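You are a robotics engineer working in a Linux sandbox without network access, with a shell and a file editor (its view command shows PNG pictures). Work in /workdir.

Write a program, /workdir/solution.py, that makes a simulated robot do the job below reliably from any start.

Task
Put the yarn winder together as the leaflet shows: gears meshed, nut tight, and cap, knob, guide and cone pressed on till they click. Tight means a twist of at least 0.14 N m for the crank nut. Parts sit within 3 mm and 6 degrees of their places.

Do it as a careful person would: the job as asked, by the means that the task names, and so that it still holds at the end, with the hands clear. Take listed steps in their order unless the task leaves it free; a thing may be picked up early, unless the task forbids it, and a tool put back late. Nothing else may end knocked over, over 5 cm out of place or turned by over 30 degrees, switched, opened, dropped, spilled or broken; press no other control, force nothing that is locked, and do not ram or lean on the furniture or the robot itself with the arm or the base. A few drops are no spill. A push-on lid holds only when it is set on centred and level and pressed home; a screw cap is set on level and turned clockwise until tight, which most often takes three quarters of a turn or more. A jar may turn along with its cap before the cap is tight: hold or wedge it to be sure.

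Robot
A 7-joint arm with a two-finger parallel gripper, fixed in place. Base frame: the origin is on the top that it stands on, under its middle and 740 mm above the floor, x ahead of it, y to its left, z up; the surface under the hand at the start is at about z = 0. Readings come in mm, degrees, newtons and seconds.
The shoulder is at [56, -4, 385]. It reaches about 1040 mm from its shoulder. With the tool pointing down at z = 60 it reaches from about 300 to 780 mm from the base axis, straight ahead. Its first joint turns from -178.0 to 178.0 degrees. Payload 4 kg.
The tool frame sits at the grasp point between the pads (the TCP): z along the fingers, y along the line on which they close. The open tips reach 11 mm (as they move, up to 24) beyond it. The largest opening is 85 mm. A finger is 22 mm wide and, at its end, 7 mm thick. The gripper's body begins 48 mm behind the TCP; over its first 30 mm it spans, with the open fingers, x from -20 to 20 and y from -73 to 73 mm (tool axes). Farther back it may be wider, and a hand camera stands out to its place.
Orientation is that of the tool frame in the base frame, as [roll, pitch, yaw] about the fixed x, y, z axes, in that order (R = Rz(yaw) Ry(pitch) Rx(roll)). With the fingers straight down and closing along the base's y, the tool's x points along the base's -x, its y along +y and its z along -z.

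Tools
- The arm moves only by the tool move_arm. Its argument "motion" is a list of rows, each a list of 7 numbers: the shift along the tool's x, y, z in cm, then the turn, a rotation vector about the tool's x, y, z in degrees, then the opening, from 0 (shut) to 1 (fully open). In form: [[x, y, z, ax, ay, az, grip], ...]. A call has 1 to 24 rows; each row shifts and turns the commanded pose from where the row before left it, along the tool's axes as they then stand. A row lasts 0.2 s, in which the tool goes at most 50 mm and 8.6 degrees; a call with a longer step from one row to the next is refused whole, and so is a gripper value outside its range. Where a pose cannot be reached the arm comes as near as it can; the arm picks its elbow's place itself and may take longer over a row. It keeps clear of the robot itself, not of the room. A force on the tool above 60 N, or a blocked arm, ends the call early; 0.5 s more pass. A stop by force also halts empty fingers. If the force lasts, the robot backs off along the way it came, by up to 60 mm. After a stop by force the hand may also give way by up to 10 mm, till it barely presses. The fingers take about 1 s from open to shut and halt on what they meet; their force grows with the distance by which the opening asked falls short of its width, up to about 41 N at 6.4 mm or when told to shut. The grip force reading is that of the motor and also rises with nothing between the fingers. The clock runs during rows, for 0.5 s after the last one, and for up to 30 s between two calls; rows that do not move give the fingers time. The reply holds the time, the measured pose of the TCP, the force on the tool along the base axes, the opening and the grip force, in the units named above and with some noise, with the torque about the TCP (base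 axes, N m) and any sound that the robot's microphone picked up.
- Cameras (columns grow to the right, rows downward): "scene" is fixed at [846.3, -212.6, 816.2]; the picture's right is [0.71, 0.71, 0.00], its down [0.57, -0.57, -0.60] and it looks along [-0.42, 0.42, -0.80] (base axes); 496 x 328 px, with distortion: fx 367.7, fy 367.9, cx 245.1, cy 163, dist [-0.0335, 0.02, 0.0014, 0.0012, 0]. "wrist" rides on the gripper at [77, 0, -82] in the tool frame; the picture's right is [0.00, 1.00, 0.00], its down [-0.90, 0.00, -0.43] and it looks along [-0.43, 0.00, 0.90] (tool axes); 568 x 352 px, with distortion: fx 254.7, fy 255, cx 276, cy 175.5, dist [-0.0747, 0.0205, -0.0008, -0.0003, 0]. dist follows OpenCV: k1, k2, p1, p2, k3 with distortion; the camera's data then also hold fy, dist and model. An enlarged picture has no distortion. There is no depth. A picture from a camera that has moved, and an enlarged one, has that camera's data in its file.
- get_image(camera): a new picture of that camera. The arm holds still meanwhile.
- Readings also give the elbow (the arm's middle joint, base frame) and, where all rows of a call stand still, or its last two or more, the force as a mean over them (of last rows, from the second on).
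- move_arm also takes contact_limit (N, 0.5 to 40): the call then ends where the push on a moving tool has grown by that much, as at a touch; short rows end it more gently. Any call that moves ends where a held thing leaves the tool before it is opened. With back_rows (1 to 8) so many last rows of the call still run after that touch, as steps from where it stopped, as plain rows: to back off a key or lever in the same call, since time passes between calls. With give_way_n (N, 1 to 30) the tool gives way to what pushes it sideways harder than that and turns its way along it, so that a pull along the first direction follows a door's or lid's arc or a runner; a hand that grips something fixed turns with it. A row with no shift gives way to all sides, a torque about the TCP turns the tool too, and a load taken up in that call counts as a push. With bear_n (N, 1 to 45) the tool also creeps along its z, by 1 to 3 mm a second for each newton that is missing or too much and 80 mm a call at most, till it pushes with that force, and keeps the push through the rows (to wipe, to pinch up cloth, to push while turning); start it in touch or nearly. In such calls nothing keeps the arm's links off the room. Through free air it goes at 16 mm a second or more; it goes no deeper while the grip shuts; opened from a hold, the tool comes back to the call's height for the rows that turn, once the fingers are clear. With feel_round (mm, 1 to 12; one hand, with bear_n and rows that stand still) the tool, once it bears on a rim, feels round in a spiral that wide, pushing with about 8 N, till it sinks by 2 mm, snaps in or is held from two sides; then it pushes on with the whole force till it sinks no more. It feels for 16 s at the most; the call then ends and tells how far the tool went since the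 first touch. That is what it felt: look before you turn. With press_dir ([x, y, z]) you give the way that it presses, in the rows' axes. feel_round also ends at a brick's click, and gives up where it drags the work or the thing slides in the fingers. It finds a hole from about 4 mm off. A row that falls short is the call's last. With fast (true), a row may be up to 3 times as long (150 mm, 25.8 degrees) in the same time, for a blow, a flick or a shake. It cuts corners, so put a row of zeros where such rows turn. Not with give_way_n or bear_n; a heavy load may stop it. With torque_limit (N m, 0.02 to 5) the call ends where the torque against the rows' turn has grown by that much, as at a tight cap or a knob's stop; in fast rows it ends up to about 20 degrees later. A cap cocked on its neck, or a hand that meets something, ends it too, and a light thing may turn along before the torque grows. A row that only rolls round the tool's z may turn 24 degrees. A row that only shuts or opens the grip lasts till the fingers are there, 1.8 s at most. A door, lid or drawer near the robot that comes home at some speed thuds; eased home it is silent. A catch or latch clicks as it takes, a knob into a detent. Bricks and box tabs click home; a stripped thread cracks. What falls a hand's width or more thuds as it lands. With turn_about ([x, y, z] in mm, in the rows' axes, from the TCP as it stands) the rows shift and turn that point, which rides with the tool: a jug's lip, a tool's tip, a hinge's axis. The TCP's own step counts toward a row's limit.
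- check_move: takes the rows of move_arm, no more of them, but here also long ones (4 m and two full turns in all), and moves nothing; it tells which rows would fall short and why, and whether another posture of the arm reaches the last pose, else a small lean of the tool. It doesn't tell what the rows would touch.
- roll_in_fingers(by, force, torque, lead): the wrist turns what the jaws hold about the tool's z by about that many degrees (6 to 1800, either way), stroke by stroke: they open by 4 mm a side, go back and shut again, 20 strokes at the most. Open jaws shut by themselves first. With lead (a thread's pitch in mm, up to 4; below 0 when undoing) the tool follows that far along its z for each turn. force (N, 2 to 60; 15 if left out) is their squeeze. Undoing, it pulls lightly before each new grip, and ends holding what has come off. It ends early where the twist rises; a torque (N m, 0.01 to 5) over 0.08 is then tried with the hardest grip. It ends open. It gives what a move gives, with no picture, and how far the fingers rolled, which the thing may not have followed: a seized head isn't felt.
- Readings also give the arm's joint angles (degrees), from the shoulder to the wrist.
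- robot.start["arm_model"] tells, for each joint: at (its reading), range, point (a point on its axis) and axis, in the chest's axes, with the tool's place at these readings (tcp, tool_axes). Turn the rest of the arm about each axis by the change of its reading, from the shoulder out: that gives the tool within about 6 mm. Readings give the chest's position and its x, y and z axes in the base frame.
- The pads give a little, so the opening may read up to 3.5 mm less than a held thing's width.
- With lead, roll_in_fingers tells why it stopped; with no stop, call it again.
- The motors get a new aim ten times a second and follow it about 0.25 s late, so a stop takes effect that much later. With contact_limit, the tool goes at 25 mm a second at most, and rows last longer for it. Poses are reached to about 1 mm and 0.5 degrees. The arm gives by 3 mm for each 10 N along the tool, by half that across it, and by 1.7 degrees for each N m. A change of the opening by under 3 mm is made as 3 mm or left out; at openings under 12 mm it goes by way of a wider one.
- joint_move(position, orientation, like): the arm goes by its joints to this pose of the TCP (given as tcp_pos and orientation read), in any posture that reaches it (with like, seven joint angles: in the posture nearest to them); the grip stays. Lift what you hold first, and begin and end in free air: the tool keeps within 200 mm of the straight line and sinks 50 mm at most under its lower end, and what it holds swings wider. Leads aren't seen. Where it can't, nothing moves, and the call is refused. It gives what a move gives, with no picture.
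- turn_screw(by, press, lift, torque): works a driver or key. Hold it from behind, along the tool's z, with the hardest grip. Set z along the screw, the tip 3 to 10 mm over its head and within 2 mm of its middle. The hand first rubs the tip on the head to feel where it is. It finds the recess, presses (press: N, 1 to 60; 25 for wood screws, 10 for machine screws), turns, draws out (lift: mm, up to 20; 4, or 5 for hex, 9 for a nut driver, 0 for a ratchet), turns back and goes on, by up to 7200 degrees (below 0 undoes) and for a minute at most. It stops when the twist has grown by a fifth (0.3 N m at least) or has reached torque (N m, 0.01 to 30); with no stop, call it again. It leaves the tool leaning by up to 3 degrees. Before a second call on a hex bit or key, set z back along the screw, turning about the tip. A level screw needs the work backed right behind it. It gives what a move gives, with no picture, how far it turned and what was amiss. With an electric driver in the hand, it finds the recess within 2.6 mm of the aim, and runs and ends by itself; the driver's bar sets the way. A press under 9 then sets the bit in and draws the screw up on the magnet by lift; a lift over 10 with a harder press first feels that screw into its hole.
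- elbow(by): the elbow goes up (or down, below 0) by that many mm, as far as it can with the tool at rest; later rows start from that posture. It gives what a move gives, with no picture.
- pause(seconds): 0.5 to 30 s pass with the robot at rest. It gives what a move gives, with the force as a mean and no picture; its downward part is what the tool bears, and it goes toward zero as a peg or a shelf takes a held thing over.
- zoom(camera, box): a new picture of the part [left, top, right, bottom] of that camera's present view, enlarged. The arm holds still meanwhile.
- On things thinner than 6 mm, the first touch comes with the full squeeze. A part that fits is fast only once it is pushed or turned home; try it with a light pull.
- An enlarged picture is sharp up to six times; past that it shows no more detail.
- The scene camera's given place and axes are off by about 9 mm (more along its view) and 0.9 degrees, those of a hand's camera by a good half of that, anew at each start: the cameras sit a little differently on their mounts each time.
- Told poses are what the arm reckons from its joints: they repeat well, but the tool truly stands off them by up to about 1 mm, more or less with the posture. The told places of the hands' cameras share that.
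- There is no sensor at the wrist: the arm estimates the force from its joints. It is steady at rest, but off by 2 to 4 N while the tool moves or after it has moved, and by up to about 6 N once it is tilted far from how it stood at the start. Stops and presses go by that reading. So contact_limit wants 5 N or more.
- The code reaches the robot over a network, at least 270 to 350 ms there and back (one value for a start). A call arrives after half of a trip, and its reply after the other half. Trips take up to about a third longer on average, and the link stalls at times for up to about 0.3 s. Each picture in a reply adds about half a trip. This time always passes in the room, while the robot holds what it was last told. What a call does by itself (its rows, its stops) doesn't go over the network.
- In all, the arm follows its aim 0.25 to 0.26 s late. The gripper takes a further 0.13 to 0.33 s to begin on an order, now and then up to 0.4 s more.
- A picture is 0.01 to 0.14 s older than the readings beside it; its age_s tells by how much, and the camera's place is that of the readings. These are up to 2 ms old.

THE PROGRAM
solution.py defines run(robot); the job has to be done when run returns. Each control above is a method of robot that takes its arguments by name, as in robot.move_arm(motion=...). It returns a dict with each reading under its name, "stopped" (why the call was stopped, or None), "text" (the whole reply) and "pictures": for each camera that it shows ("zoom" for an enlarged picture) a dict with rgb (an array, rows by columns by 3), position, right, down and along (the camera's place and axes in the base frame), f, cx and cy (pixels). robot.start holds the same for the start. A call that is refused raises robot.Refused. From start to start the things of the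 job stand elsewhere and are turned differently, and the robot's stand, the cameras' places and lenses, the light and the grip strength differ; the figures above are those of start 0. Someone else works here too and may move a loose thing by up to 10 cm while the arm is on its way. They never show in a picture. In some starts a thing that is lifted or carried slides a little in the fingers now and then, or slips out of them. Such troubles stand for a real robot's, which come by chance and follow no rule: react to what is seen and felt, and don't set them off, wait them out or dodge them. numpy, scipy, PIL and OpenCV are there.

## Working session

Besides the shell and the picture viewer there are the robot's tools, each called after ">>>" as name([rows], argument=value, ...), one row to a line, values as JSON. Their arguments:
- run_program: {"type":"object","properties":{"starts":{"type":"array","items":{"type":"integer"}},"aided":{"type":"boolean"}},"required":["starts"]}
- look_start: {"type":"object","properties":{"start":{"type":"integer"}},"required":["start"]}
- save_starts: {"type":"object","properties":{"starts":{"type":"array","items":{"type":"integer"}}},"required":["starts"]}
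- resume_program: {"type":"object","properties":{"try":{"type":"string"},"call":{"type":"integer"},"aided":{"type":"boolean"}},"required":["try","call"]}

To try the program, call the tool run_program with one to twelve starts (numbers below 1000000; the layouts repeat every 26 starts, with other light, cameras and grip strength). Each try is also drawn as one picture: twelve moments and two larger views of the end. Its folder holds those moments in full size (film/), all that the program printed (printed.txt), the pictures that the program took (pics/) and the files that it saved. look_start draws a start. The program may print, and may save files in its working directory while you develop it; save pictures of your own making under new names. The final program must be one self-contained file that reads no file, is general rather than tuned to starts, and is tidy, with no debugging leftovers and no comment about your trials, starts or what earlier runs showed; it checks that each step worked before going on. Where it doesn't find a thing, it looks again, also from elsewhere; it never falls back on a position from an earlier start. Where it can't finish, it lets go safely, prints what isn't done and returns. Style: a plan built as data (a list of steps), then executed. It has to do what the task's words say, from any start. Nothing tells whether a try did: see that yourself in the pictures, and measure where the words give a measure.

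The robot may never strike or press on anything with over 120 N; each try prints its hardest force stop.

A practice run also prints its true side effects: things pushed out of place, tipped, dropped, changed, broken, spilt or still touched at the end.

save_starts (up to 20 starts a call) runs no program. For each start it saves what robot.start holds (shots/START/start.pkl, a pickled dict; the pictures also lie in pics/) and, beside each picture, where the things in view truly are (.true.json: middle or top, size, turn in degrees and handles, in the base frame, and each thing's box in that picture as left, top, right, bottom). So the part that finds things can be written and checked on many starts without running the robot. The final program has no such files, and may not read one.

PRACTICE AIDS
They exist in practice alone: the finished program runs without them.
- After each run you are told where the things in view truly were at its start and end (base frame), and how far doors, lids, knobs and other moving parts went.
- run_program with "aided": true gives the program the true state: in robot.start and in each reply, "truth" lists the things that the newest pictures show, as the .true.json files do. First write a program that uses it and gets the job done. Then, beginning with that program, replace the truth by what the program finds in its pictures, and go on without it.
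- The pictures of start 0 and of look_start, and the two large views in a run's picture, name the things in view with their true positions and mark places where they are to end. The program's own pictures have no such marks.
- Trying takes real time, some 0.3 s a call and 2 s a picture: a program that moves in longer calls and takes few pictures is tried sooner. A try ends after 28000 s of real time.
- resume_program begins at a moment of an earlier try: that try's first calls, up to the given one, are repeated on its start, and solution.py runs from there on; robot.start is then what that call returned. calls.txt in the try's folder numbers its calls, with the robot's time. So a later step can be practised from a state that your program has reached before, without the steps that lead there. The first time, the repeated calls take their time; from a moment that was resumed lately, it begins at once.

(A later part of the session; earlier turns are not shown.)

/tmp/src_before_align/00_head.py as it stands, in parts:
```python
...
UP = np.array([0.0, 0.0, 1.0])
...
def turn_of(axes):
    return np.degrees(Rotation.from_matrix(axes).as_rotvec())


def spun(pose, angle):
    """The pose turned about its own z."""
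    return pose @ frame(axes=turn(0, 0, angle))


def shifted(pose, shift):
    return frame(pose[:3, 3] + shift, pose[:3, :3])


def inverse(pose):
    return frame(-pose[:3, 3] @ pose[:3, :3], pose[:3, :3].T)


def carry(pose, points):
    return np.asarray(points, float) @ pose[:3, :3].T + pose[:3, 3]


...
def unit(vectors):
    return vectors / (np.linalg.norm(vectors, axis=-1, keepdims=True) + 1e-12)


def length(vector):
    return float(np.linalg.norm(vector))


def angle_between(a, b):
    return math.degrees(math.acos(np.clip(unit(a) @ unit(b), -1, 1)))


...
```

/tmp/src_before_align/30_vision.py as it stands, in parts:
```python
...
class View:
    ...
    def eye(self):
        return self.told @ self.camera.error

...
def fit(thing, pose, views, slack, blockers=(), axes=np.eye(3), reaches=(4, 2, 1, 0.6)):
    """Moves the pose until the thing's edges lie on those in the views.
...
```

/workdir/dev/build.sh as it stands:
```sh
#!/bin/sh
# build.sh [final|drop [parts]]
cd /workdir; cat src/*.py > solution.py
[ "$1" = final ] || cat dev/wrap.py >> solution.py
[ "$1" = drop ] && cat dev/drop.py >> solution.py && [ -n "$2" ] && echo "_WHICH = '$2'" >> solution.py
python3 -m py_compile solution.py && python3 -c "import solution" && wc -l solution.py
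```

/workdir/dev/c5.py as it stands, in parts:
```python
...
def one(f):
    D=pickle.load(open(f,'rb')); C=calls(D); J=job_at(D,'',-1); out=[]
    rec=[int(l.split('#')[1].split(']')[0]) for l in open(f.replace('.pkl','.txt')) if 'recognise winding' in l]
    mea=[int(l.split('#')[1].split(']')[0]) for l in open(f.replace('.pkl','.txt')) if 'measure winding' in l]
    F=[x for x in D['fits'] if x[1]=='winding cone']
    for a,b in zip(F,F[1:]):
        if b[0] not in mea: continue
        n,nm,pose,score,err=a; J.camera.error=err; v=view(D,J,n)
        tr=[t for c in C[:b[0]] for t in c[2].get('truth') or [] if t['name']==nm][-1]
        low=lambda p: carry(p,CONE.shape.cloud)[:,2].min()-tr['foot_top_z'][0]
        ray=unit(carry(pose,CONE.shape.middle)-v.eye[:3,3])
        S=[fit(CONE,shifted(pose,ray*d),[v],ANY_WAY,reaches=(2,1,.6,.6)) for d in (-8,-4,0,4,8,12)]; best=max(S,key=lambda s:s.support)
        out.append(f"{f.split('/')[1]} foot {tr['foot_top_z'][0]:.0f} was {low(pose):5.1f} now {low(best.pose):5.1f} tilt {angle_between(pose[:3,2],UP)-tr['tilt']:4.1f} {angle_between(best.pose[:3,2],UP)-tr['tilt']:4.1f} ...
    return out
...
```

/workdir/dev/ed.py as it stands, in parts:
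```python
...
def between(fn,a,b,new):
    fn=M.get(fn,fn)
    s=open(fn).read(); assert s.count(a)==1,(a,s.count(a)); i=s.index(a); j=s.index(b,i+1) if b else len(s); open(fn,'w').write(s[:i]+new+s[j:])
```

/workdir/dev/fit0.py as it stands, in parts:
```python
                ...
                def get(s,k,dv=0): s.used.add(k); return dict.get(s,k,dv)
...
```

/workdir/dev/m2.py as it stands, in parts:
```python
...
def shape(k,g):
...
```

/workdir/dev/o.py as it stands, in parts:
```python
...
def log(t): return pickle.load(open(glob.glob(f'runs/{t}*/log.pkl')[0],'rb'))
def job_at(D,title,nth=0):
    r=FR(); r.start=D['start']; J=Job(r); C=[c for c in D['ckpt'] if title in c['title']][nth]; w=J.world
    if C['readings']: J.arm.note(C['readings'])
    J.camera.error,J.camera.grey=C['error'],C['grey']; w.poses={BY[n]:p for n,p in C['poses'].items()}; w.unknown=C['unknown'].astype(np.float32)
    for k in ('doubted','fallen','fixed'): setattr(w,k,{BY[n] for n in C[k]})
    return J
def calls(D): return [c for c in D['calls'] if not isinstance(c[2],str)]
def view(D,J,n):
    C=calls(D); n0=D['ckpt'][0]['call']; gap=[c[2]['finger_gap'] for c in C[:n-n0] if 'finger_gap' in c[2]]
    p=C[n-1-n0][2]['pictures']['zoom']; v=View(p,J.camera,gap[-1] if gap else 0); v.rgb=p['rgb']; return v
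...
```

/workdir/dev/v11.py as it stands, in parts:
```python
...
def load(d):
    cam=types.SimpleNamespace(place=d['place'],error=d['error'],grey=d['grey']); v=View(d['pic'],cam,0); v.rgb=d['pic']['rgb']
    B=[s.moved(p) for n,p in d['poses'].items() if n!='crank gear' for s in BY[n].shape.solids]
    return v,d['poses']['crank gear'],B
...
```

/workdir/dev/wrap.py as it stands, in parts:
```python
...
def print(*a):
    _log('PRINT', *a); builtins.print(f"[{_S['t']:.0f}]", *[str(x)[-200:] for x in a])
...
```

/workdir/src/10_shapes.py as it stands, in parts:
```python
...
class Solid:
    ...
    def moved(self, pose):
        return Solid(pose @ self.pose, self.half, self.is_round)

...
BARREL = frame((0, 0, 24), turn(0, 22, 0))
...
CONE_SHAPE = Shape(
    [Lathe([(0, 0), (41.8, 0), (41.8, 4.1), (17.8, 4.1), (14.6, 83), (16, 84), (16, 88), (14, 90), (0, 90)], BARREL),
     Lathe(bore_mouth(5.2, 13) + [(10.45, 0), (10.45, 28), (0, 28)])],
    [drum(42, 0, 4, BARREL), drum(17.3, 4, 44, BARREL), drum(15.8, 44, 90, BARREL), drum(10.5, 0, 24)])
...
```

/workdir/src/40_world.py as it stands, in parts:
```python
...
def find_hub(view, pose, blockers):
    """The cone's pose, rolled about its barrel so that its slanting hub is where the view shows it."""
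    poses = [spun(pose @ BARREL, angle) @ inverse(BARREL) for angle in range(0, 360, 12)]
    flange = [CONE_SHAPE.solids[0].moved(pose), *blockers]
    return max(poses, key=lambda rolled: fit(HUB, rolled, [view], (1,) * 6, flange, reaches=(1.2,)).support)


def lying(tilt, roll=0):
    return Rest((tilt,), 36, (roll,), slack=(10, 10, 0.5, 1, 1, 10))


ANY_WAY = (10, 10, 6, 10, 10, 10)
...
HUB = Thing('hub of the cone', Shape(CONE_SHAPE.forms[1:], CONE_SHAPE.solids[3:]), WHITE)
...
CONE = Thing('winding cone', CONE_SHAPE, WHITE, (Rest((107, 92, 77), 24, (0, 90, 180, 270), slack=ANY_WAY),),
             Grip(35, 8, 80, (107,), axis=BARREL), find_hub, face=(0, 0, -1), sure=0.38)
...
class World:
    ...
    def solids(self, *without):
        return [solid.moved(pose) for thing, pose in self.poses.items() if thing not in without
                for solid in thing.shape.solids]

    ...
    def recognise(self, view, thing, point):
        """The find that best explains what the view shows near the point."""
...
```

```bash
cd /workdir && cat src/70_job.py; cat dev/wrap.py; cat dev/ed.py dev/chk.py
```

```text
# ------------------------------------------------------------------------------------------ job

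SPINS = np.arange(0, 360, 15)
NUT_PITCH, SNUG_TWIST, TIGHT_TWIST = 1.0, 0.2, 0.28
HARDEST_PUSH = 36
TOLERANCE = 3
ATTEMPTS = 6
EASY, HOPELESS = 80, 1000


@dataclass(frozen=True, eq=False)
class Seat:
    """Where a part ends on its host, and how far above that it meets its post.

    `slants` bounds the hand's slant from the part's axis; `wishes` prices the part's SPINS.
    """
    part: Thing
    host: Thing
    place: np.ndarray
    entry: float
    slants: tuple = (0, 0)
    wishes: np.ndarray = field(default_factory=lambda: np.zeros(len(SPINS)))


class Job:
    """The steps of the job. Each checks its result and raises a Setback if that is amiss."""

    def __init__(self, robot):
        self.hand = Hand(robot)
        self.arm, self.camera, self.world = self.hand.arm, self.hand.camera, self.hand.world
        self.setbacks = 0

    @property
    def variation(self):
        """An angle by which to look from elsewhere after a setback."""
        return (0, 20, -20)[self.setbacks % 3]

    def survey(self):
        """Looks over the whole table from high up and finds the base."""
        arm, world = self.arm, self.world
        foot = SHOULDER * (1, 1, 0)
        out = (arm.pose[:3, 3] - foot) * (1, 1, 0)
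        high = shifted(arm.aim, UP * max(0, 400 - arm.aim[2, 3]))
        arm.opening = 0.0
        arm.go(high, shifted(high, -unit(out) * max(0, length(out) - 430)))
        spin, side = math.copysign(160, arm.joints[6]), math.copysign(1, out[1])
        views = []
        for bearing in side * (np.array([50, 0, -50]) + self.variation):
            lookout = frame(foot + turn(0, 0, bearing) @ (370, 0, 500), turn(0, 0, bearing + spin) @ DOWN)
            self.hand.swing(joints_for(lookout)[0])
            views.append(self.camera.wide())
        world.views += views
        self.camera.balance(views)
        find = max((world.recognise(view, BASE, point) for view in views for point in world.sightings(view, BASE)[:2]),
                   key=lambda find: find.score, default=Find())
        if find.score < 0.38 - 0.03 * self.setbacks:
            raise Setback('the base is nowhere to be seen')
        world.map_out(find.pose)

    def calibrate(self):
        """Measures the base from three sides, and with that how the camera truly sits on the hand."""
        world, camera, sides = self.world, self.camera, []
        for spin in np.array([110, 0, -110]) * math.copysign(1, self.arm.joints[6]) + self.variation:
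            def wish(backs, joints):
                return np.abs(joints[:, 6] - spin) + 60 * np.abs(backs[:, 2] - 0.85)

            self.hand.look_at(world.middle(BASE), 270, wish, BASE)
            world.views.append(camera.wide())
            find = world.recognise(world.views[-1], BASE, world.middle(BASE))
            if find.score > BASE.sure / 2:
                views = [camera.close(carry(find.pose, (x, 0, 25)), 60) for x in (-95, -10, 75)]
                find = fit(BASE, find.pose, views, (10, 10, 10, 1, 1, 3), reaches=(3, 2, 1, 0.6, 0.6))
                if find.score > BASE.sure:
                    sides.append((views, find.pose))
        if len(sides) < 3:
            raise Setback('the base could not be measured from all sides')
        for _ in range(3):
            base, misfit = camera.calibrate([(views[1], pose) for views, pose in sides], LANDMARKS)
            sides = [(views, fit(BASE, base, views, (1.5, 1.5, 1.5, 0.2, 0.2, 0.3), reaches=(2, 1, 0.6, 0.6)).pose)
                     for views, _ in sides]
        if misfit > 1:
            camera.error = frame()
            raise Setback('the views of the base disagree')
        world.map_out(base)

    def find_parts(self):
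        """Finds every part, so that the hand can keep clear of them all."""
        self.world.glance()
        if GUIDE in self.world.doubted:
            with contextlib.suppress(Setback):
                self.hand.seek(BLOCK)
        for thing in LOOSE:
            if thing.grip:
                self.hand.seek(thing)

    def clear_base(self, *spared):
        """Sets aside the parts that lie on the base or against it, as far as they can be taken."""
        world = self.world
        for part in LOOSE:
            if part.grip and part in world.poses and part not in (*world.fixed, *spared):
                feet = carry(inverse(world.poses[BASE]) @ world.poses[part], part.shape.cloud) * (1, 1, 0)
                if PLATE.distance(feet).min() < 8:
                    self.hand.set_aside(part)

    def home(self, seat):
        return self.world.poses[seat.host] @ seat.place

    def seating(self, seat, pose, room):
        """The best transfer of the part from the pose to its seat, or None."""
        targets = np.array([spun(self.home(seat), spin) for spin in SPINS])
        holds = picks(seat.part, pose, side_holds(seat.part, seat.slants), room, self.arm.joints, 300)
        return transfer(seat.part, pose, holds, targets, seat.wishes, room)

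    def prospect(self, seat, pose, room):
        """The cost of seating the part from the pose. If that cannot be done, it is a help that it can be stood up."""
        plan = self.seating(seat, pose, room)
        if plan:
            return plan.cost
        holds = picks(seat.part, pose, side_holds(seat.part, (0, 54)), room, self.arm.joints, 1)
        return HOPELESS + holds.costs.min(initial=HOPELESS)

    def detour(self, seat, pose, room):
        """The transfer that lays the part where its prospect is best, and that prospect."""
        best, least = None, math.inf
        for plan in itertools.islice(layings(seat.part, pose, room, self.arm.joints), 12):
            cost = self.prospect(seat, plan.target, room)
            if cost < least:
                best, least = plan, cost
            if least < EASY:
                break
        return best, least

    def choose_transfer(self, seat):
        """Plans how to bring the part to its seat; first moves it, or what hems it in, if that helps."""
        hand, world, part = self.hand, self.world, seat.part
        for attempt in range(5):
            hand.inspect(part)
            pose, room = world.poses[part], world.room(part)
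            plan = self.seating(seat, pose, room)
            if plan and (attempt or plan.cost < EASY):
                return plan
            detour, onward = self.detour(seat, pose, room)
            if plan and plan.cost < onward + 25:
                return plan
            if detour:
                hand.lay(detour)
            elif attempt and (neighbour := world.nearest_part(part, 60 + 40 * self.setbacks)):
                hand.set_aside(neighbour)
        raise Setback(f'there is no way to take the {part.name}')

    def height(self, seat):
        """How far the load is above its seat."""
        return self.hand.load_pose[2, 3] - self.home(seat)[2, 3]

    def thread(self, seat, target):
        """Lowers the load on to its post, feeling for the hole if need be. Gives the force read in free air."""
        hand, arm = self.hand, self.arm
        for search in (4, 8):
            hand.hover(target, seat.entry + 7)
            idle = arm.force
            arm.feel(shifted(target, -UP * 1.5) @ hand.load.hold, 8)
            hand.check_way(False)
            if self.height(seat) > seat.entry - 4:
                arm.creep([], 10, idle, feel_round=search)
                hand.check_way(False)
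            if self.height(seat) < seat.entry - 4:
                return idle
            hand.lift(HOVER)
        raise Setback(f'the {seat.part.name} does not go on to its post')

    def misturn(self, seat, pose):
        """The angle by which a part in this pose is turned from how its seat lies."""
        return heading(self.home(seat)[:3, :3].T @ pose[:3, 0])

    def perch(self, seat):
        """The pose of the part on its seat, turned as it is now."""
        return spun(self.home(seat), self.misturn(seat, self.world.poses[seat.part]))

    def height_seen(self, seat):
        """How far above its seat the camera shows the part on its post; infinite if it is not there."""
        world, part, pose = self.world, seat.part, self.perch(seat)
        view = world.portrait(part, carry(pose, part.shape.middle))
        find = max((fit(part, shifted(pose, UP * rise), [view], (0.5, 0.5, 4, 0.5, 0.5, 4), world.solids(part))
                    for rise in np.arange(0, seat.entry, 6)), key=lambda find: find.support)
        return find.pose[2, 3] - pose[2, 3] if find.score > part.sure / 2 else math.inf

    def check_seated(self, seat):
        """Checks by sight, if need be from a second side, that the part is on its seat."""
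        world, part = self.world, seat.part
        seen = self.height_seen(seat)
        if abs(seen) > TOLERANCE:
            self.hand.look_anew(part, world.middle(part), NEAR)
            seen = self.height_seen(seat)
        world.poses[part] = self.perch(seat)
        if seen == math.inf:
            world.lose(part, world.poses[part])
            raise Setback(f'the {part.name} is not on its post')
        if abs(seen) > TOLERANCE:
            world.poses[part] = shifted(world.poses[part], UP * seen)
            raise Setback(f'the {part.name} is {seen:.0f} mm off its seat')

    def release(self, seat, idle):
        self.hand.let_go(idle)
        self.check_seated(seat)

    def mesh(self, seat, idle):
        """Turns a gear to and fro under a light push until its teeth drop between those of its neighbour."""
        hand, arm = self.hand, self.arm
        for angle in (8, -16, 20, -24, 28, -32):
            if self.height(seat) < 1.5:
                break
            gear = arm.aim @ inverse(hand.load.hold)
            arm.creep([pose @ hand.load.hold for pose in line(gear, spun(gear, angle), swing=2)], 6, idle)
            hand.check_way(False)
            arm.feel(shifted(arm.aim, -UP * (self.height(seat) + 1.5)), 8)
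        if self.height(seat) > 6:
            hand.lift(seat.entry)
            raise Setback(f'the {seat.part.name} does not mesh')
        self.release(seat, idle)

    def press(self, seat, idle):
        """Presses harder and harder until the part clicks, and lets go."""
        for _ in range(20):
            push = (self.arm.force - idle)[2]
            if self.arm.clicks or push > HARDEST_PUSH or self.height(seat) < -8:
                break
            self.arm.bear(push + 12, idle)
        if not self.arm.clicks:
            self.hand.lift(seat.entry + HOVER)
            raise Setback(f'the {seat.part.name} does not click')
        self.hand.let_go(idle)

    def turn_in_place(self, seat, holds):
        """Grasps the part on its seat and turns it towards how the seat lies. Gives the force read before that."""
        hand, arm, world, part = self.hand, self.arm, self.world, seat.part
        pose = world.poses[part] = self.perch(seat)
        room = world.room(part)
        plan = swivel(part, pose, -self.misturn(seat, pose), picks(part, pose, holds, room, arm.joints, 30), room)
        hand.grasp(plan)
        idle = arm.force
        arm.follow([stage @ inverse(pose) @ arm.aim for stage in line(pose, plan.target, swing=5)])
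        hand.check_way(False)
        return idle

    def align(self, seat, idle):
        """Presses the guide in. If it stands askew, first turns it by its eye until it faces as in the leaflet."""
        hand, world, part = self.hand, self.world, seat.part
        is_askew = self.setbacks < 3 and (part in world.fallen or abs(self.misturn(seat, hand.load_pose)) > 3)
        for turns in range(4):
            if not is_askew or self.arm.clicks or self.height(seat) > TOLERANCE:
                break
            hand.let_go(idle)
            world.poses[part] = self.perch(seat)
            hand.look_anew(part, world.middle(part), NEAR)
            world.examine(part, world.middle(part))
            is_askew = turns < 3 and abs(self.misturn(seat, world.poses[part])) > 8
            idle = self.turn_in_place(seat, EYE_HOLDS if is_askew else side_holds(part, seat.slants))
        self.press(seat, idle)

    def mount(self, seat, fasten):
        """Takes the part, lowers it on to its post, and leaves the rest to `fasten`."""
        hand, world = self.hand, self.world
        self.clear_base(seat.part)
        if seat.host is not BASE:
            hand.look_anew(seat.host, world.middle(seat.host), NEAR)
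            world.resettle(seat.host)
        plan = self.choose_transfer(seat)
        hand.take(plan)
        self.arm.clicks = 0
        fasten(self, seat, self.thread(seat, plan.target))
        world.fixed.add(seat.part)

    def tighten(self, seat):
        """Runs the nut down until it is snug, nips it tight, and checks by sight that it is down."""
        hand, arm, world = self.hand, self.arm, self.world
        width = NUT.grip.width
        poses = np.array([frame(UP * (6 + fingertip(width)), turn(0, 0, spin) @ DOWN) for spin in SPINS])
        nut, room = world.poses[NUT], world.room(NUT)
        costs = sum(crowding(spun(nut @ poses, stroke), width + PLAY, room) for stroke in (45, 90, 135))
        costs = costs + 0.2 * np.abs(joints_for(nut @ poses)[:, 6] - 90)
        holds = picks(NUT, nut, Holds(width, poses, costs), room, arm.joints, 1)
        if not len(holds.poses):
            raise Setback('the nut cannot be reached from above')
        hand.approach(NUT, width, holds.poses[0])
        for _ in range(6):
            is_tight = arm.screw(900, SNUG_TWIST, NUT_PITCH)
            if 'stopped' in arm.text:
                break
        if is_tight:
            arm.screw(30, TIGHT_TWIST, NUT_PITCH)
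        arm.jaws(width + PLAY)
        hand.withdraw()
        self.check_seated(seat)
        if not is_tight:
            raise Setback('the nut is not tight')

    def stand_clear(self):
        """Leaves what may still be in the fingers, and draws the hand well back from the winder."""
        for leave in (self.hand.park_load, self.hand.lower_load):
            with contextlib.suppress(Setback):
                if self.hand.load:
                    leave()
        with contextlib.suppress(Setback):
            if BASE in self.world.poses:
                self.hand.look_anew(BASE, self.world.middle(BASE), 380)

    def attempt(self, step):
        """Does the step, again and again if it meets setbacks. Tells whether it is done."""
        self.setbacks = 0
        while self.setbacks < ATTEMPTS:
            try:
                if self.hand.load:
                    self.hand.park_load()
                step.action(self, *step.arguments)
                return True
            except Setback as setback:
                print(f'{step.title}: {setback}')
                self.world.snags.append(self.hand.goal)
                self.setbacks += 1
        return False


@dataclass(frozen=True)
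class Step:
    title: str
    action: callable
    arguments: tuple = ()


def raised(pose, height):
    return pose @ frame(UP * height)


SMALL_GEAR_SEAT = Seat(SMALL_GEAR, BASE, raised(SPINDLE, 18), entry=32, slants=(0, 72))
IDLER_SEAT = Seat(IDLER, BASE, raised(AXLE, 18), entry=34.5)
CRANK_GEAR_SEAT = Seat(CRANK_GEAR, BASE, raised(CRANK, 18), entry=38, wishes=0.2 * np.abs(wrapped(SPINS + 45)))
NUT_START = Seat(NUT, BASE, raised(CRANK, 48.7), entry=7.3, slants=(0, 45))
NUT_SEAT = Seat(NUT, BASE, raised(CRANK, 42.3), entry=13.7)
CAP_SEAT = Seat(CAP, BASE, raised(AXLE, 43.2), entry=9.3, slants=(0, 45))
KNOB_SEAT = Seat(KNOB, CRANK_GEAR, CRANK_PIN, entry=16, slants=(0, 72))
GUIDE_SEAT = Seat(GUIDE, BASE, raised(SOCKET, 16.7), entry=19.3, slants=(54, 80),
                  wishes=np.where(SPINS, 0.1 * np.abs(wrapped(SPINS)), -50))
CONE_SEAT = Seat(CONE, BASE, raised(SPINDLE, 58), entry=14, slants=(0, 90))

PLAN = [
    Step('survey the table', Job.survey),
    Step('calibrate the camera', Job.calibrate),
    Step('find the parts', Job.find_parts),
    Step('put on the small gear', Job.mount, (SMALL_GEAR_SEAT, Job.mesh)),
    Step('mesh the idler gear', Job.mount, (IDLER_SEAT, Job.mesh)),
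    Step('mesh the crank gear', Job.mount, (CRANK_GEAR_SEAT, Job.mesh)),
    Step('put on the nut', Job.mount, (NUT_START, Job.release)),
    Step('tighten the nut', Job.tighten, (NUT_SEAT,)),
    Step('press on the cap', Job.mount, (CAP_SEAT, Job.press)),
    Step('press on the knob', Job.mount, (KNOB_SEAT, Job.press)),
    Step('press in the guide', Job.mount, (GUIDE_SEAT, Job.align)),
    Step('press on the cone', Job.mount, (CONE_SEAT, Job.press)),
]


def run(robot):
    job = Job(robot)
    for done, step in enumerate(PLAN):
        if not job.attempt(step):
            print('Not done:', ', '.join(step.title for step in PLAN[done:]))
            break
    job.stand_clear()


# ---- dev wrapper: logging only
import pickle, time, traceback
np.set_printoptions(suppress=True, linewidth=200, precision=1)
_S = dict(t=0.0, n=0, truth={}, calls=[], fits=[], cpu=time.process_time())
_KNOWN = ('time_s', 'tcp_pos', 'orientation', 'force:', 'torque', 'finger_gap', 'grip_force', 'joint angles', 'elbow', 'joints allow', 'chest', 'mean')
import builtins
_LINES = []
def _log(*a):
    _LINES.append(' '.join([f"[{_S['t']:6.1f} #{_S['n']}]", *map(str, a)]))
def print(*a):
    _log('PRINT', *a); builtins.print(f"[{_S['t']:.0f}]", *[str(x)[-200:] for x in a])
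def _wrap(cls, name, before=None, after=None):
    old = getattr(cls, name)
    def new(self, *a, **k):
        if before: before(self, *a, **k)
        r = old(self, *a, **k)
        if after: after(self, r, *a, **k)
        return r
    setattr(cls, name, new)
def _call(self, r, control, **k):
    _S['n'] += 1
    _S['t'] = r.get('time_s', _S['t'])
    for t in r.get('truth', None) or []: _S['truth'][t['name']] = t
    _S['calls'].append((control, k, {a: b for a, b in r.items()}))
    if control != 'zoom':
        extra = [l[:110] for l in r['text'].split('\n') if not l.startswith(_KNOWN)]
        opts = {a: b for a, b in k.items() if a not in ('motion', 'position', 'orientation', 'like', 'press_dir')}
        _log('   ', control[:5], len(k.get('motion', [])), opts or '', self.pose[:3, 3], f'tilt {angle_between(self.pose[:3, 2], -UP):.0f}', 'F', self.force, 'g', self.gap,
             self.joints.round().astype(int) if control[0] == 'j' else '', extra or '')
_wrap(Arm, 'call', after=_call)
_old_call = Arm.call
def _call2(self, control, **k):
    try: return _old_call(self, control, **k)
    except Setback as e:
        _S['calls'].append((control, k, str(e))); _log('REFUSED', e); raise
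Arm.call = _call2
def _desc(thing, find):
    if find.pose is None: return 'none'
    m = carry(find.pose, thing.shape.middle); t = _S['truth'].get(thing.name)
    return f"s={find.score:.2f} sup={find.support:.0f} at {m} tilt {angle_between(find.pose[:3, 2], UP):.1f} " + (f"err {m - t['centre']} ttilt {t['tilt']}" if t else '')
def _rec(self, r, view, thing, point):
    _log('recognise', thing.name, np.array(point), _desc(thing, r)); _S['fits'].append((view.n, thing.name, r.pose, r.score, view.camera.error))
_wrap(World, 'recognise', after=_rec)
def _mea(self, r, thing, pose, slack):
    d = carry(r.pose, thing.shape.middle) - carry(pose, thing.shape.middle)
    _log('measure', thing.name, _desc(thing, r), 'moved', d.round(2).tolist(), turn_of(r.pose[:3, :3] @ pose[:3, :3].T))
    _S['fits'].append((_S['n'], thing.name, r.pose, r.score, self.camera.error))
_wrap(World, 'measure', after=_mea)
_wrap(Camera, 'take', after=lambda s, v, c: setattr(v, 'n', _S['n']))
_wrap(Camera, 'calibrate', after=lambda s, r, m, k: _log('calib', s.error[:3, 3], turn_of(s.error[:3, :3]).round(2).tolist(), 'base', r[0][:3, 3], round(heading(r[0][:3, 0]), 2), round(r[1], 2)))
_wrap(Hand, 'take', before=lambda s, p: _log('TAKE', p.part.name, f'cost {p.cost:.0f} width {p.width} tilts {angle_between((s.world.poses[p.part] @ p.hold)[:3, 2], -UP):.0f} {angle_between((p.target @ p.hold)[:3, 2], -UP):.0f} to', p.target[:3, 3], 'hold', p.hold[:3, 3]))
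_wrap(Hand, 'inspect', before=lambda s, t: _log('inspect', t.name))
_wrap(Hand, 'look_anew', before=lambda s, t, p, d: _log('look for', t.name, p, d))
_wrap(Hand, 'let_go', before=lambda s, i: _log('let go at', s.load_pose[:3, 3], 'in base', carry(inverse(s.world.poses[BASE]), s.load_pose[:3, 3])))
_wrap(Job, 'height_seen', after=lambda s, r, seat: _log('SEEN', seat.part.name, round(r, 1), _S['truth'].get(seat.part.name, {}).get('centre')))
_wrap(Job, 'thread', after=lambda s, r, seat, t: _log('threaded', round(s.height(seat), 1), 'off', (s.hand.load_pose - t)[:2, 3]))
_wrap(Job, 'attempt', before=lambda s, st: _log('=====', st.title, f"cpu {time.process_time() - _S['cpu']:.0f}"))
_BY = {t.name: t for t in (*LOOSE, BASE, LEAFLET)}
_S['ckpt'] = []
def _ckpt(job, step):
    w = job.world; nm = lambda c: [t.name for t in c]
    _S['ckpt'].append(dict(title=step.title, call=_S['n'], poses={t.name: p.copy() for t, p in w.poses.items()}, unknown=w.unknown.astype(np.float16), doubted=nm(w.doubted), fallen=nm(w.fallen), fixed=nm(w.fixed),
        last={t.name: p for t, p in w.last_known.items()}, error=job.camera.error, grey=job.camera.grey, opening=job.arm.opening, aim=job.arm.aim,
        cam={k: getattr(job.camera, k) for k in ('place', 'lens', 'distortion', 'size')}, readings={k: v for k, v in _S.get('last', {}).items() if k != 'pictures'}))
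_wrap(Job, 'attempt', before=_ckpt)
_LIMIT, _STEP_LIMIT = 1400, 330
def _guard(self, control, **k):
    if _S['t'] - _S.setdefault('t_step', 0) > _STEP_LIMIT or _S['t'] > _LIMIT: raise RuntimeError('dev time limit')
_wrap(Arm, 'call', before=_guard)
_wrap(Job, 'attempt', before=lambda s, st: _S.update(t_step=_S['t'] or _S['start'].get('time_s', 0)))
def _keep(self, r): _S['last'] = r
_wrap(Arm, 'note', before=_keep)
def _restore(robot, C):
    global PLAN
    def cam_init(self, arm):
        self.arm = arm; self.error = C['error']; self.grey = C['grey']; self.__dict__.update(C['cam'])
    Camera.__init__ = cam_init
    old_arm = Arm.__init__
    def arm_init(self, robot):
        self.robot = robot; self.clicks = 0; self.note(C['readings']); self.opening = C['opening']; self.aim = C.get('aim', self.pose)
    Arm.__init__ = arm_init
    def job_init(job, r, robot):
        w = job.world; w.poses = {_BY[n]: p for n, p in C['poses'].items()}; w.unknown = C['unknown'].astype(np.float32)
        for k in ('doubted', 'fallen', 'fixed'): setattr(w, k, {_BY[n] for n in C[k]})
        w.last_known = {_BY[n]: p for n, p in C['last'].items()}
    _wrap(Job, '__init__', after=job_init)
    PLAN = PLAN[[s.title for s in PLAN].index(C['title']):]
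    _S['n'] = C['call']
_RESUME = None
_STOP = None
_run = run
def run(robot):
    _S['start'] = dict(robot.start)
    global PLAN
    if _RESUME:
        import base64, zlib
        _restore(robot, pickle.loads(zlib.decompress(base64.b64decode(_RESUME))))
    if _STOP: PLAN = PLAN[:[_STOP in s.title for s in PLAN].index(True) + 1]
    try: _run(robot)
    except Exception: print(traceback.format_exc())
    _log('END', f"cpu {time.process_time() - _S['cpu']:.0f}")
    builtins.print('END', round(_S['t']))
    open('log.txt', 'w').write('\n'.join(_LINES) + '\n')
    pickle.dump(_S, open('log.pkl', 'wb'))
M={'H':'src/00_head.py','S':'src/10_shapes.py','A':'src/20_arm.py','V':'src/30_vision.py','W':'src/40_world.py','P':'src/50_plan.py','N':'src/60_hand.py','J':'src/70_job.py','D':'dev/wrap.py'}
def sub(fn,old,new,cnt=1):
    fn=M.get(fn,fn)
    s=open(fn).read(); assert old in s,(fn,old); assert cnt!=1 or s.count(old)==1,('ambiguous',fn,old); open(fn,'w').write(s.replace(old,new) if cnt!=1 else s.replace(old,new,1))
def between(fn,a,b,new):
    fn=M.get(fn,fn)
    s=open(fn).read(); assert s.count(a)==1,(a,s.count(a)); i=s.index(a); j=s.index(b,i+1) if b else len(s); open(fn,'w').write(s[:i]+new+s[j:])
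import sys,glob,pickle,re,numpy as np
for f in sorted(glob.glob(f'runs/{sys.argv[1]}_*/log.pkl')):
    D=pickle.load(open(f,'rb')); C=[c for c in D['calls'] if not isinstance(c[2],str)]
    heard=[(round(c[2].get('time_s',0)),l[6:].strip()) for c in C for l in c[2]['text'].split('\n') if l.startswith('heard')]
    odd=[l for c in C for l in c[2]['text'].split('\n') if re.search('hardest|trunk|crack|out of reach',l)]
    tw=[c[2]['torque'][2] for c in C if c[0]=='roll_in_fingers']; twt=[l for c in C if c[0]=='roll_in_fingers' for l in c[2]['text'].split('\n') if 'twist' in l]
    F=max(np.linalg.norm(c[2]['force']) for c in C if 'force' in c[2])
    print(f.split('/')[1],heard,'rolls',len(tw),len(twt),'Fmax',round(F),'refused',len(D['calls'])-len(C),'feel',sum('feel_round' in c[1] for c in C),odd[:3])
```

```bash
cd /workdir && cat dev/o.py && cp -r src /tmp/src_before && python3 - <<'E'
import sys; sys.path.insert(0,'dev')
from ed import *
between('W','def find_hub(','def lying(','''def find_hub(view, pose, blockers):
    """The cone's pose, rolled about its barrel so that its slanting hub is where the view shows it.

    Its distance is then sought afresh, as the outline tells little about that.
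    """
    poses = [spun(pose @ BARREL, angle) @ inverse(BARREL) for angle in range(0, 360, 12)]
    flange = [CONE_SHAPE.solids[0].moved(pose), *blockers]
    pose = max(poses, key=lambda rolled: fit(HUB, rolled, [view], (1,) * 6, flange, reaches=(1.2,)).support)
    ray = unit(carry(pose, CONE_SHAPE.middle) - view.eye[:3, 3])
    return max((fit(CONE, shifted(pose, ray * depth), [view], ANY_WAY, blockers, reaches=(2, 1, 0.6, 0.6))
                for depth in range(-8, 13, 4)), key=lambda find: find.support).pose


''')
E
dev/build.sh
cat > dev/c6.py <<'E'
import sys; sys.path.insert(0,'dev')
from o import *
def one(f):
    D=pickle.load(open(f,'rb')); C=calls(D); out=[]
    L=open(f.replace('.pkl','.txt')).read().split('\n')
    mea=[int(l.split('#')[1].split(']')[0]) for l in L if 'measure winding' in l]
    F=[x for x in D['fits'] if x[1]=='winding cone']
    for a,b in zip(F,F[1:]):
        if b[0] not in mea or a[0] in mea: continue
        J=job_at(D,'',-1)
        n,nm,pose,score,err=a; J.camera.error=err; v=view(D,J,n)
        tr=[t for c in C[:b[0]] for t in c[2].get('truth') or [] if t['name']==nm][-1]
        low=lambda p: carry(p,CONE.shape.cloud)[:,2].min()-tr['foot_top_z'][0]
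        W=J.world; W.doubted.add(CONE); W.poses.pop(CONE,None)
        t0=time.process_time(); r=W.recognise(v,CONE,carry(pose,CONE.shape.middle)); dt=time.process_time()-t0
        out.append(f"{f.split('/')[1]} was {low(pose):5.1f} s={score:.2f} now {low(r.pose):5.1f} s={r.score:.2f} tilt {angle_between(pose[:3,2],UP)-tr['tilt']:4.1f} {angle_between(r.pose[:3,2],UP)-tr['tilt']:4.1f} moved {length((r.pose-pose)[:3,3]):.1f} turned {length(turn_of(r.pose[:3,:3]@pose[:3,:3].T)):.1f} cpu {dt:.1f}")
    return out
from multiprocessing import Pool
with Pool(2) as P:
    for o in P.imap(one,sorted(glob.glob('runs/03[01378]_*/log.pkl'))):
        for l in o: print(l)
E
OMP_NUM_THREADS=1 timeout 560 python3 dev/c6.py
```

```text
# offline access to a run's log
import sys,pickle,glob,time; sys.path.insert(0,'dev')
exec(''.join(open(f).read() for f in sorted(glob.glob('src/*.py'))))
from fit0 import grid as mont
np.set_printoptions(precision=2,suppress=True,linewidth=200)
BY={t.name:t for t in (*LOOSE,BASE,LEAFLET)}
class FR:
    class Refused(Exception): pass
def log(t): return pickle.load(open(glob.glob(f'runs/{t}*/log.pkl')[0],'rb'))
def job_at(D,title,nth=0):
    r=FR(); r.start=D['start']; J=Job(r); C=[c for c in D['ckpt'] if title in c['title']][nth]; w=J.world
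    if C['readings']: J.arm.note(C['readings'])
    J.camera.error,J.camera.grey=C['error'],C['grey']; w.poses={BY[n]:p for n,p in C['poses'].items()}; w.unknown=C['unknown'].astype(np.float32)
    for k in ('doubted','fallen','fixed'): setattr(w,k,{BY[n] for n in C[k]})
    return J
def calls(D): return [c for c in D['calls'] if not isinstance(c[2],str)]
def view(D,J,n):
    C=calls(D); n0=D['ckpt'][0]['call']; gap=[c[2]['finger_gap'] for c in C[:n-n0] if 'finger_gap' in c[2]]
    p=C[n-1-n0][2]['pictures']['zoom']; v=View(p,J.camera,gap[-1] if gap else 0); v.rgb=p['rgb']; return v
def overlay(v,items,sc=1):
    im=cv2.resize(v.rgb,None,fx=sc,fy=sc,interpolation=cv2.INTER_CUBIC)[:,:,::-1].copy()
    for th,pose in items:
        if pose is None: continue
        P,_,O=th.shape.edges(carry(inverse(pose),v.eye[:3,3])) if th.shape.forms else (th.shape.solids[0].surface(20),0,np.ones((999,3)))
        for u,o in zip(v.project(carry(pose,P)),O): cv2.circle(im,tuple(np.round(((u+.5)*sc-.5)*8).astype(int).clip(-99999,99999).tolist()),9,(0,255,0) if o.any() else (255,0,255),-1,cv2.LINE_AA,3)
    return im
def hmap(room):
    h=room.heights; return cv2.applyColorMap(np.uint8(np.clip(np.where(h<0,0,np.sqrt(np.maximum(h,0))*8+30),0,255)),cv2.COLORMAP_TURBO)[50:790,160:960][::-1,::-1].copy()
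def fits(D,lo=0,hi=1e9,name='',cols=5,out='out/a.png',size=300):
    J=job_at(D,'',-1); ims=[]
    for n,nm,pose,score,err in D['fits']:
        if lo<=n<=hi and name in nm:
            J.camera.error=err; im=overlay(view(D,J,n),[(BY[nm],pose)]); im=cv2.resize(im[:,im.shape[1]//2-im.shape[0]//2:][:,:im.shape[0]],(size,size),interpolation=cv2.INTER_AREA)
            cv2.putText(im,f'{n} {nm.split()[-1]} {score:.2f}',(4,size-8),0,.55,(0,255,255),2); ims.append(im)
    mont(ims,cols,out); print(len(ims))
2146 solution.py
030_start101 was  16.4 s=0.61 now  16.4 s=0.61 tilt  0.5  0.5 moved 0.0 turned 0.6 cpu 2.2
030_start104 was  16.8 s=0.56 now  16.8 s=0.56 tilt -0.1 -0.2 moved 0.1 turned 0.6 cpu 2.7
030_start104 was  16.5 s=0.45 now  14.4 s=0.51 tilt  0.4 -0.0 moved 3.8 turned 12.0 cpu 2.6
030_start107 was  32.7 s=0.66 now  32.7 s=0.66 tilt -0.4 -0.4 moved 0.0 turned 0.0 cpu 2.5
030_start112 was  15.2 s=0.62 now  15.0 s=0.62 tilt  1.7  1.5 moved 0.3 turned 0.7 cpu 2.5
030_start112 was  31.7 s=0.67 now  31.7 s=0.67 tilt -0.7 -0.7 moved 0.0 turned 0.1 cpu 2.3
030_start125 was  21.7 s=0.60 now  35.5 s=0.37 tilt -1.6 -10.3 moved 9.6 turned 50.1 cpu 2.5
030_start125 was  33.1 s=0.64 now  33.1 s=0.64 tilt -0.1  0.1 moved 0.0 turned 0.4 cpu 2.3
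030_start129 was  24.5 s=0.60 now  27.2 s=0.42 tilt -0.2  6.5 moved 7.9 turned 23.5 cpu 2.3
030_start129 was  28.9 s=0.63 now  29.0 s=0.63 tilt  0.9 -0.3 moved 0.5 turned 3.9 cpu 2.4
030_start136 was  33.2 s=0.47 now  33.6 s=0.47 tilt -2.6 -2.8 moved 0.8 turned 1.1 cpu 2.2
030_start136 was  26.2 s=0.58 now  24.5 s=0.63 tilt -1.2 -0.3 moved 1.6 turned 0.9 cpu 1.9
030_start85 was  31.5 s=0.61 now  30.0 s=0.33 tilt -0.9 -1.0 moved 6.9 turned 5.0 cpu 2.3
030_start85 was  30.9 s=0.70 now  30.9 s=0.70 tilt -1.4 -1.4 moved 0.0 turned 0.1 cpu 2.3
030_start88 was  23.8 s=0.65 now  23.7 s=0.64 tilt  0.6  0.6 moved 0.0 turned 0.3 cpu 2.3
030_start91 was  21.8 s=0.58 now  21.9 s=0.60 tilt -0.2 -0.2 moved 0.1 turned 0.2 cpu 2.4
030_start91 was  32.0 s=0.65 now  32.0 s=0.65 tilt -1.1 -1.0 moved 0.0 turned 0.1 cpu 2.2
030_start92 was  47.6 s=0.59 now  47.8 s=0.59 tilt -0.8 -0.8 moved 0.2 turned 0.0 cpu 2.4
030_start92 was  50.6 s=0.61 now  50.7 s=0.62 tilt -1.2  0.9 moved 1.0 turned 6.5 cpu 2.3
030_start99 was  22.5 s=0.58 now  35.8 s=0.36 tilt -0.9 -9.7 moved 9.0 turned 49.6 cpu 2.3
030_start99 was  33.6 s=0.64 now  33.6 s=0.64 tilt  1.4  0.2 moved 0.3 turned 3.3 cpu 2.2
031_start137 was  32.2 s=0.58 now  31.7 s=0.59 tilt -1.5 -0.8 moved 0.5 turned 2.3 cpu 2.2
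031_start137 was  28.9 s=0.60 now  28.6 s=0.60 tilt  0.9  0.2 moved 0.6 turned 2.1 cpu 2.1
031_start138 was  14.8 s=0.60 now  14.6 s=0.61 tilt -0.4 -0.4 moved 0.2 turned 0.5 cpu 2.1
031_start138 was  31.9 s=0.68 now  31.9 s=0.68 tilt -0.9 -0.9 moved 0.0 turned 0.1 cpu 2.1
031_start141 was  17.7 s=0.58 now  16.4 s=0.59 tilt  0.3 -0.0 moved 1.5 turned 1.2 cpu 2.3
031_start142 was  16.6 s=0.60 now  16.5 s=0.60 tilt  0.4  0.4 moved 0.2 turned 0.4 cpu 2.3
031_start151 was  21.9 s=0.62 now  34.8 s=0.38 tilt  0.5 -9.1 moved 8.4 turned 49.1 cpu 2.3
031_start151 was  33.1 s=0.67 now  33.1 s=0.67 tilt  2.7  2.3 moved 0.2 turned 1.1 cpu 2.7
031_start152 was  33.6 s=0.49 now  34.0 s=0.51 tilt  0.1 -0.1 moved 4.4 turned 7.5 cpu 2.1
031_start152 was  31.6 s=0.68 now  31.6 s=0.68 tilt -0.5 -0.4 moved 0.0 turned 0.0 cpu 2.5
031_start153 was  16.6 s=0.62 now  16.6 s=0.62 tilt  0.4  0.4 moved 0.0 turned 0.1 cpu 2.3
031_start154 was  41.7 s=0.56 now  41.5 s=0.55 tilt  2.1  2.2 moved 0.2 turned 0.4 cpu 2.4
031_start154 was  51.3 s=0.62 now  51.3 s=0.62 tilt -0.4  1.4 moved 0.8 turned 5.8 cpu 2.5
031_start159 was  32.7 s=0.62 now  32.6 s=0.62 tilt -0.7 -0.6 moved 0.1 turned 0.1 cpu 2.3
031_start160 was  17.2 s=0.61 now  16.9 s=0.61 tilt  0.3  0.2 moved 0.5 turned 1.3 cpu 2.5
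031_start160 was  16.3 s=0.66 now  16.2 s=0.66 tilt -0.0 -0.1 moved 0.1 turned 0.3 cpu 1.8
031_start163 was  31.6 s=0.61 now  31.6 s=0.60 tilt -0.7 -0.7 moved 0.0 turned 0.0 cpu 2.9
031_start163 was  28.8 s=0.59 now  28.8 s=0.60 tilt  1.2  0.6 moved 0.2 turned 1.8 cpu 2.5
033_start164 was  15.3 s=0.56 now  15.2 s=0.56 tilt -0.3 -0.1 moved 0.1 turned 0.5 cpu 2.5
033_start164 was  31.8 s=0.62 now  31.8 s=0.62 tilt -1.8 -0.9 moved 0.4 turned 2.5 cpu 2.6
033_start165 was  24.3 s=0.72 now  24.3 s=0.72 tilt  1.0  0.7 moved 0.3 turned 1.5 cpu 2.4
033_start165 was  23.7 s=0.68 now  23.7 s=0.68 tilt -0.5 -0.2 moved 0.2 turned 1.9 cpu 2.8
033_start166 was  23.7 s=0.66 now  23.7 s=0.66 tilt  0.7  0.3 moved 0.2 turned 1.9 cpu 2.3
033_start168 was  16.6 s=0.59 now  17.0 s=0.60 tilt  0.3  0.2 moved 0.4 turned 2.0 cpu 2.4
033_start169 was  22.0 s=0.61 now  22.0 s=0.63 tilt -0.1 -0.0 moved 0.1 turned 0.2 cpu 2.6
033_start169 was  32.5 s=0.69 now  32.5 s=0.69 tilt -0.7 -0.7 moved 0.0 turned 0.0 cpu 2.4
033_start170 was  47.9 s=0.62 now  48.1 s=0.62 tilt -0.6 -0.4 moved 0.3 turned 0.5 cpu 2.5
033_start170 was  51.1 s=0.70 now  51.0 s=0.71 tilt -1.0  0.1 moved 0.4 turned 3.5 cpu 2.3
033_start170 was  51.0 s=0.72 now  51.0 s=0.72 tilt -1.4 -1.0 moved 0.2 turned 1.1 cpu 2.1
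033_start172 was  28.3 s=0.59 now  28.3 s=0.60 tilt  0.2  2.0 moved 0.9 turned 5.9 cpu 2.5
033_start172 was  31.3 s=0.59 now  31.4 s=0.60 tilt -1.9 -0.7 moved 0.6 turned 3.5 cpu 2.4
033_start173 was  16.4 s=0.61 now  16.5 s=0.61 tilt  0.1  0.2 moved 0.1 turned 0.4 cpu 2.3
033_start174 was  31.0 s=0.53 now  31.3 s=0.57 tilt -1.7  1.7 moved 1.2 turned 11.1 cpu 2.6
033_start175 was  31.5 s=0.71 now  31.5 s=0.71 tilt -0.5 -0.5 moved 0.0 turned 0.1 cpu 2.2
033_start176 was  26.5 s=0.55 now  25.7 s=0.56 tilt  1.2  1.0 moved 3.1 turned 5.3 cpu 2.4
033_start176 was  29.1 s=0.64 now  29.1 s=0.64 tilt -0.5 -0.4 moved 0.1 turned 0.6 cpu 2.5
033_start178 was  32.0 s=0.56 now  32.9 s=0.57 tilt  0.3 -3.2 moved 1.4 turned 14.2 cpu 2.3
033_start178 was  32.3 s=0.65 now  32.3 s=0.65 tilt -0.4 -0.4 moved 0.0 turned 0.1 cpu 2.2
037_start207 was  24.0 s=0.70 now  24.3 s=0.70 tilt -0.0  0.3 moved 0.5 turned 1.7 cpu 2.1multiprocessing.pool.RemoteTraceback: 
"""
Traceback (most recent call last):
  File "/workdir/dev/c6.py", line 16, in one
    out.append(f"{f.split('/')[1]} was {low(pose):5.1f} s={score:.2f} now {low(r.pose):5.1f} s={r.score:.2f} tilt {angle_between(pose[:3,2],UP)-tr['tilt']:4.1f} {angle_between(r.pose[:3,2],UP)-tr['tilt']:4.1f} moved {length((r.pose-pose)[:3,3]):.1f} turned {length(turn_of(r.pose[:3,:3]@pose[:3,:3].T)):.1f} cpu {dt:.1f}")
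                                                                           ~~~^^^^^^^^
  File "/workdir/dev/c6.py", line 13, in <lambda>
    low=lambda p: carry(p,CONE.shape.cloud)[:,2].min()-tr['foot_top_z'][0]
                  ~~~~~^^^^^^^^^^^^^^^^^^^^
  File "<string>", line 60, in carry
TypeError: 'NoneType' object is not subscriptable
"""

The above exception was the direct cause of the following exception:

Traceback (most recent call last):
  File "/workdir/dev/c6.py", line 20, in <module>
    for o in P.imap(one,sorted(glob.glob('runs/03[01378]_*/log.pkl'))):
             ~~~~~~^^^^^^^^^^^^^^^^^^^^^^^^^^^^^^^^^^^^^^^^^^^^^^^^^^^
TypeError: 'NoneType' object is not subscriptable
```

```bash
cd /workdir && cat > dev/c6.py <<'E'
import sys; sys.path.insert(0,'dev')
from o import *
new_hub=find_hub
def old_hub(view, pose, blockers):
    poses = [spun(pose @ BARREL, angle) @ inverse(BARREL) for angle in range(0, 360, 12)]
    flange = [CONE_SHAPE.solids[0].moved(pose), *blockers]
    return max(poses, key=lambda rolled: fit(HUB, rolled, [view], (1,) * 6, flange, reaches=(1.2,)).support)
def one(f):
    D=pickle.load(open(f,'rb')); C=calls(D); out=[]
    L=open(f.replace('.pkl','.txt')).read().split('\n')
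    mea=[int(l.split('#')[1].split(']')[0]) for l in L if 'measure winding' in l]
    F=[x for x in D['fits'] if x[1]=='winding cone']
    for i,(a,b) in enumerate(zip(F,F[1:])):
        if b[0] not in mea or a[0] in mea: continue
        n,nm,pose,score,err=a
        tr=[t for c in C[:b[0]] for t in c[2].get('truth') or [] if t['name']==nm][-1]
        low=lambda p: carry(p,CONE.shape.cloud)[:,2].min()-tr['foot_top_z'][0]
        first=not any(x[0] in mea for x in F[:i])
        s=f"{f.split('/')[1]} {'1st' if first else '2nd'} robot {low(pose):5.1f}/{score:.2f}"
        for warm in (1,0):
          for hub in (old_hub,new_hub):
            J=job_at(D,'',-1); J.camera.error=err; v=view(D,J,n); W=J.world; W.doubted.add(CONE)
            if not first: W.fallen.add(CONE); W.poses[CONE]=pose
            if not warm: W.poses.pop(CONE,None)
            object.__setattr__(CONE,'settle',hub)
            r=W.recognise(v,CONE,carry(pose,CONE.shape.middle))
            s+=f" | {'warm' if warm else 'cold'} {hub.__name__[:3]} "+(f"{low(r.pose):5.1f}/{r.score:.2f}" if r.pose is not None else 'none')
        out.append(s)
    return out
from multiprocessing import Pool
with Pool(2) as P:
    for o in P.imap(one,[glob.glob(f'runs/{t}/log.pkl')[0] for t in sys.argv[1:]]):
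        for l in o: print(l,flush=True)
E
OMP_NUM_THREADS=1 timeout 560 python3 dev/c6.py 030_start125 030_start129 030_start85 030_start99 031_start151 030_start104 030_start136 031_start152 033_start178 033_start174 038_start192
```

```text
030_start125 1st robot  21.7/0.60 | warm old  35.5/0.37 | warm fin  35.5/0.37 | cold old  35.5/0.37 | cold fin  35.5/0.37
030_start125 2nd robot  33.1/0.64 | warm old  33.1/0.64 | warm fin  33.1/0.64 | cold old  33.1/0.64 | cold fin  33.1/0.64
030_start129 1st robot  24.5/0.60 | warm old  33.0/0.32 | warm fin  27.2/0.42 | cold old  33.0/0.32 | cold fin  27.2/0.42
030_start129 2nd robot  28.9/0.63 | warm old  29.0/0.63 | warm fin  29.0/0.63 | cold old  29.0/0.63 | cold fin  29.0/0.63
030_start85 1st robot  31.5/0.61 | warm old  32.5/0.60 | warm fin  31.5/0.61 | cold old  30.1/0.34 | cold fin  30.0/0.33
030_start85 2nd robot  30.9/0.70 | warm old  30.9/0.70 | warm fin  30.9/0.70 | cold old  30.9/0.70 | cold fin  30.9/0.70
030_start99 1st robot  22.5/0.58 | warm old  35.4/0.36 | warm fin  35.8/0.36 | cold old  35.4/0.36 | cold fin  35.8/0.36
030_start99 2nd robot  33.6/0.64 | warm old  33.6/0.64 | warm fin  33.6/0.64 | cold old  33.6/0.64 | cold fin  33.6/0.64
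031_start151 1st robot  21.9/0.62 | warm old  34.8/0.38 | warm fin  34.8/0.38 | cold old  34.8/0.38 | cold fin  34.8/0.38
031_start151 2nd robot  33.1/0.67 | warm old  33.1/0.66 | warm fin  33.1/0.67 | cold old  33.1/0.67 | cold fin  33.1/0.67
030_start104 1st robot  16.8/0.56 | warm old  16.8/0.56 | warm fin  16.8/0.56 | cold old  16.8/0.56 | cold fin  16.8/0.56
030_start104 2nd robot  16.5/0.45 | warm old  16.3/0.45 | warm fin  14.4/0.52 | cold old  14.5/0.51 | cold fin  14.4/0.51
030_start136 1st robot  33.2/0.47 | warm old  33.6/0.47 | warm fin  33.6/0.47 | cold old  33.6/0.47 | cold fin  33.6/0.47
030_start136 2nd robot  26.2/0.58 | warm old  26.1/0.58 | warm fin  24.4/0.63 | cold old  24.5/0.63 | cold fin  24.5/0.63
031_start152 1st robot  33.6/0.49 | warm old  33.9/0.51 | warm fin  34.0/0.51 | cold old  33.9/0.51 | cold fin  34.0/0.51
031_start152 2nd robot  31.6/0.68 | warm old  31.6/0.68 | warm fin  31.6/0.68 | cold old  31.6/0.68 | cold fin  31.6/0.68
033_start178 1st robot  32.0/0.56 | warm old  32.8/0.57 | warm fin  32.9/0.57 | cold old  32.8/0.57 | cold fin  32.9/0.57
033_start178 2nd robot  32.3/0.65 | warm old  32.3/0.65 | warm fin  32.2/0.65 | cold old  32.3/0.65 | cold fin  32.3/0.65
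033_start174 1st robot  31.0/0.53 | warm old  31.0/0.53 | warm fin  31.2/0.56 | cold old  31.2/0.57 | cold fin  31.3/0.57
038_start192 1st robot  25.6/0.54 | warm old  25.6/0.54 | warm fin  25.0/0.58 | cold old  24.0/0.62 | cold fin  24.0/0.61
038_start192 2nd robot  23.3/0.64 | warm old  23.3/0.64 | warm fin  23.3/0.64 | cold old  23.3/0.63 | cold fin  23.3/0.64
```

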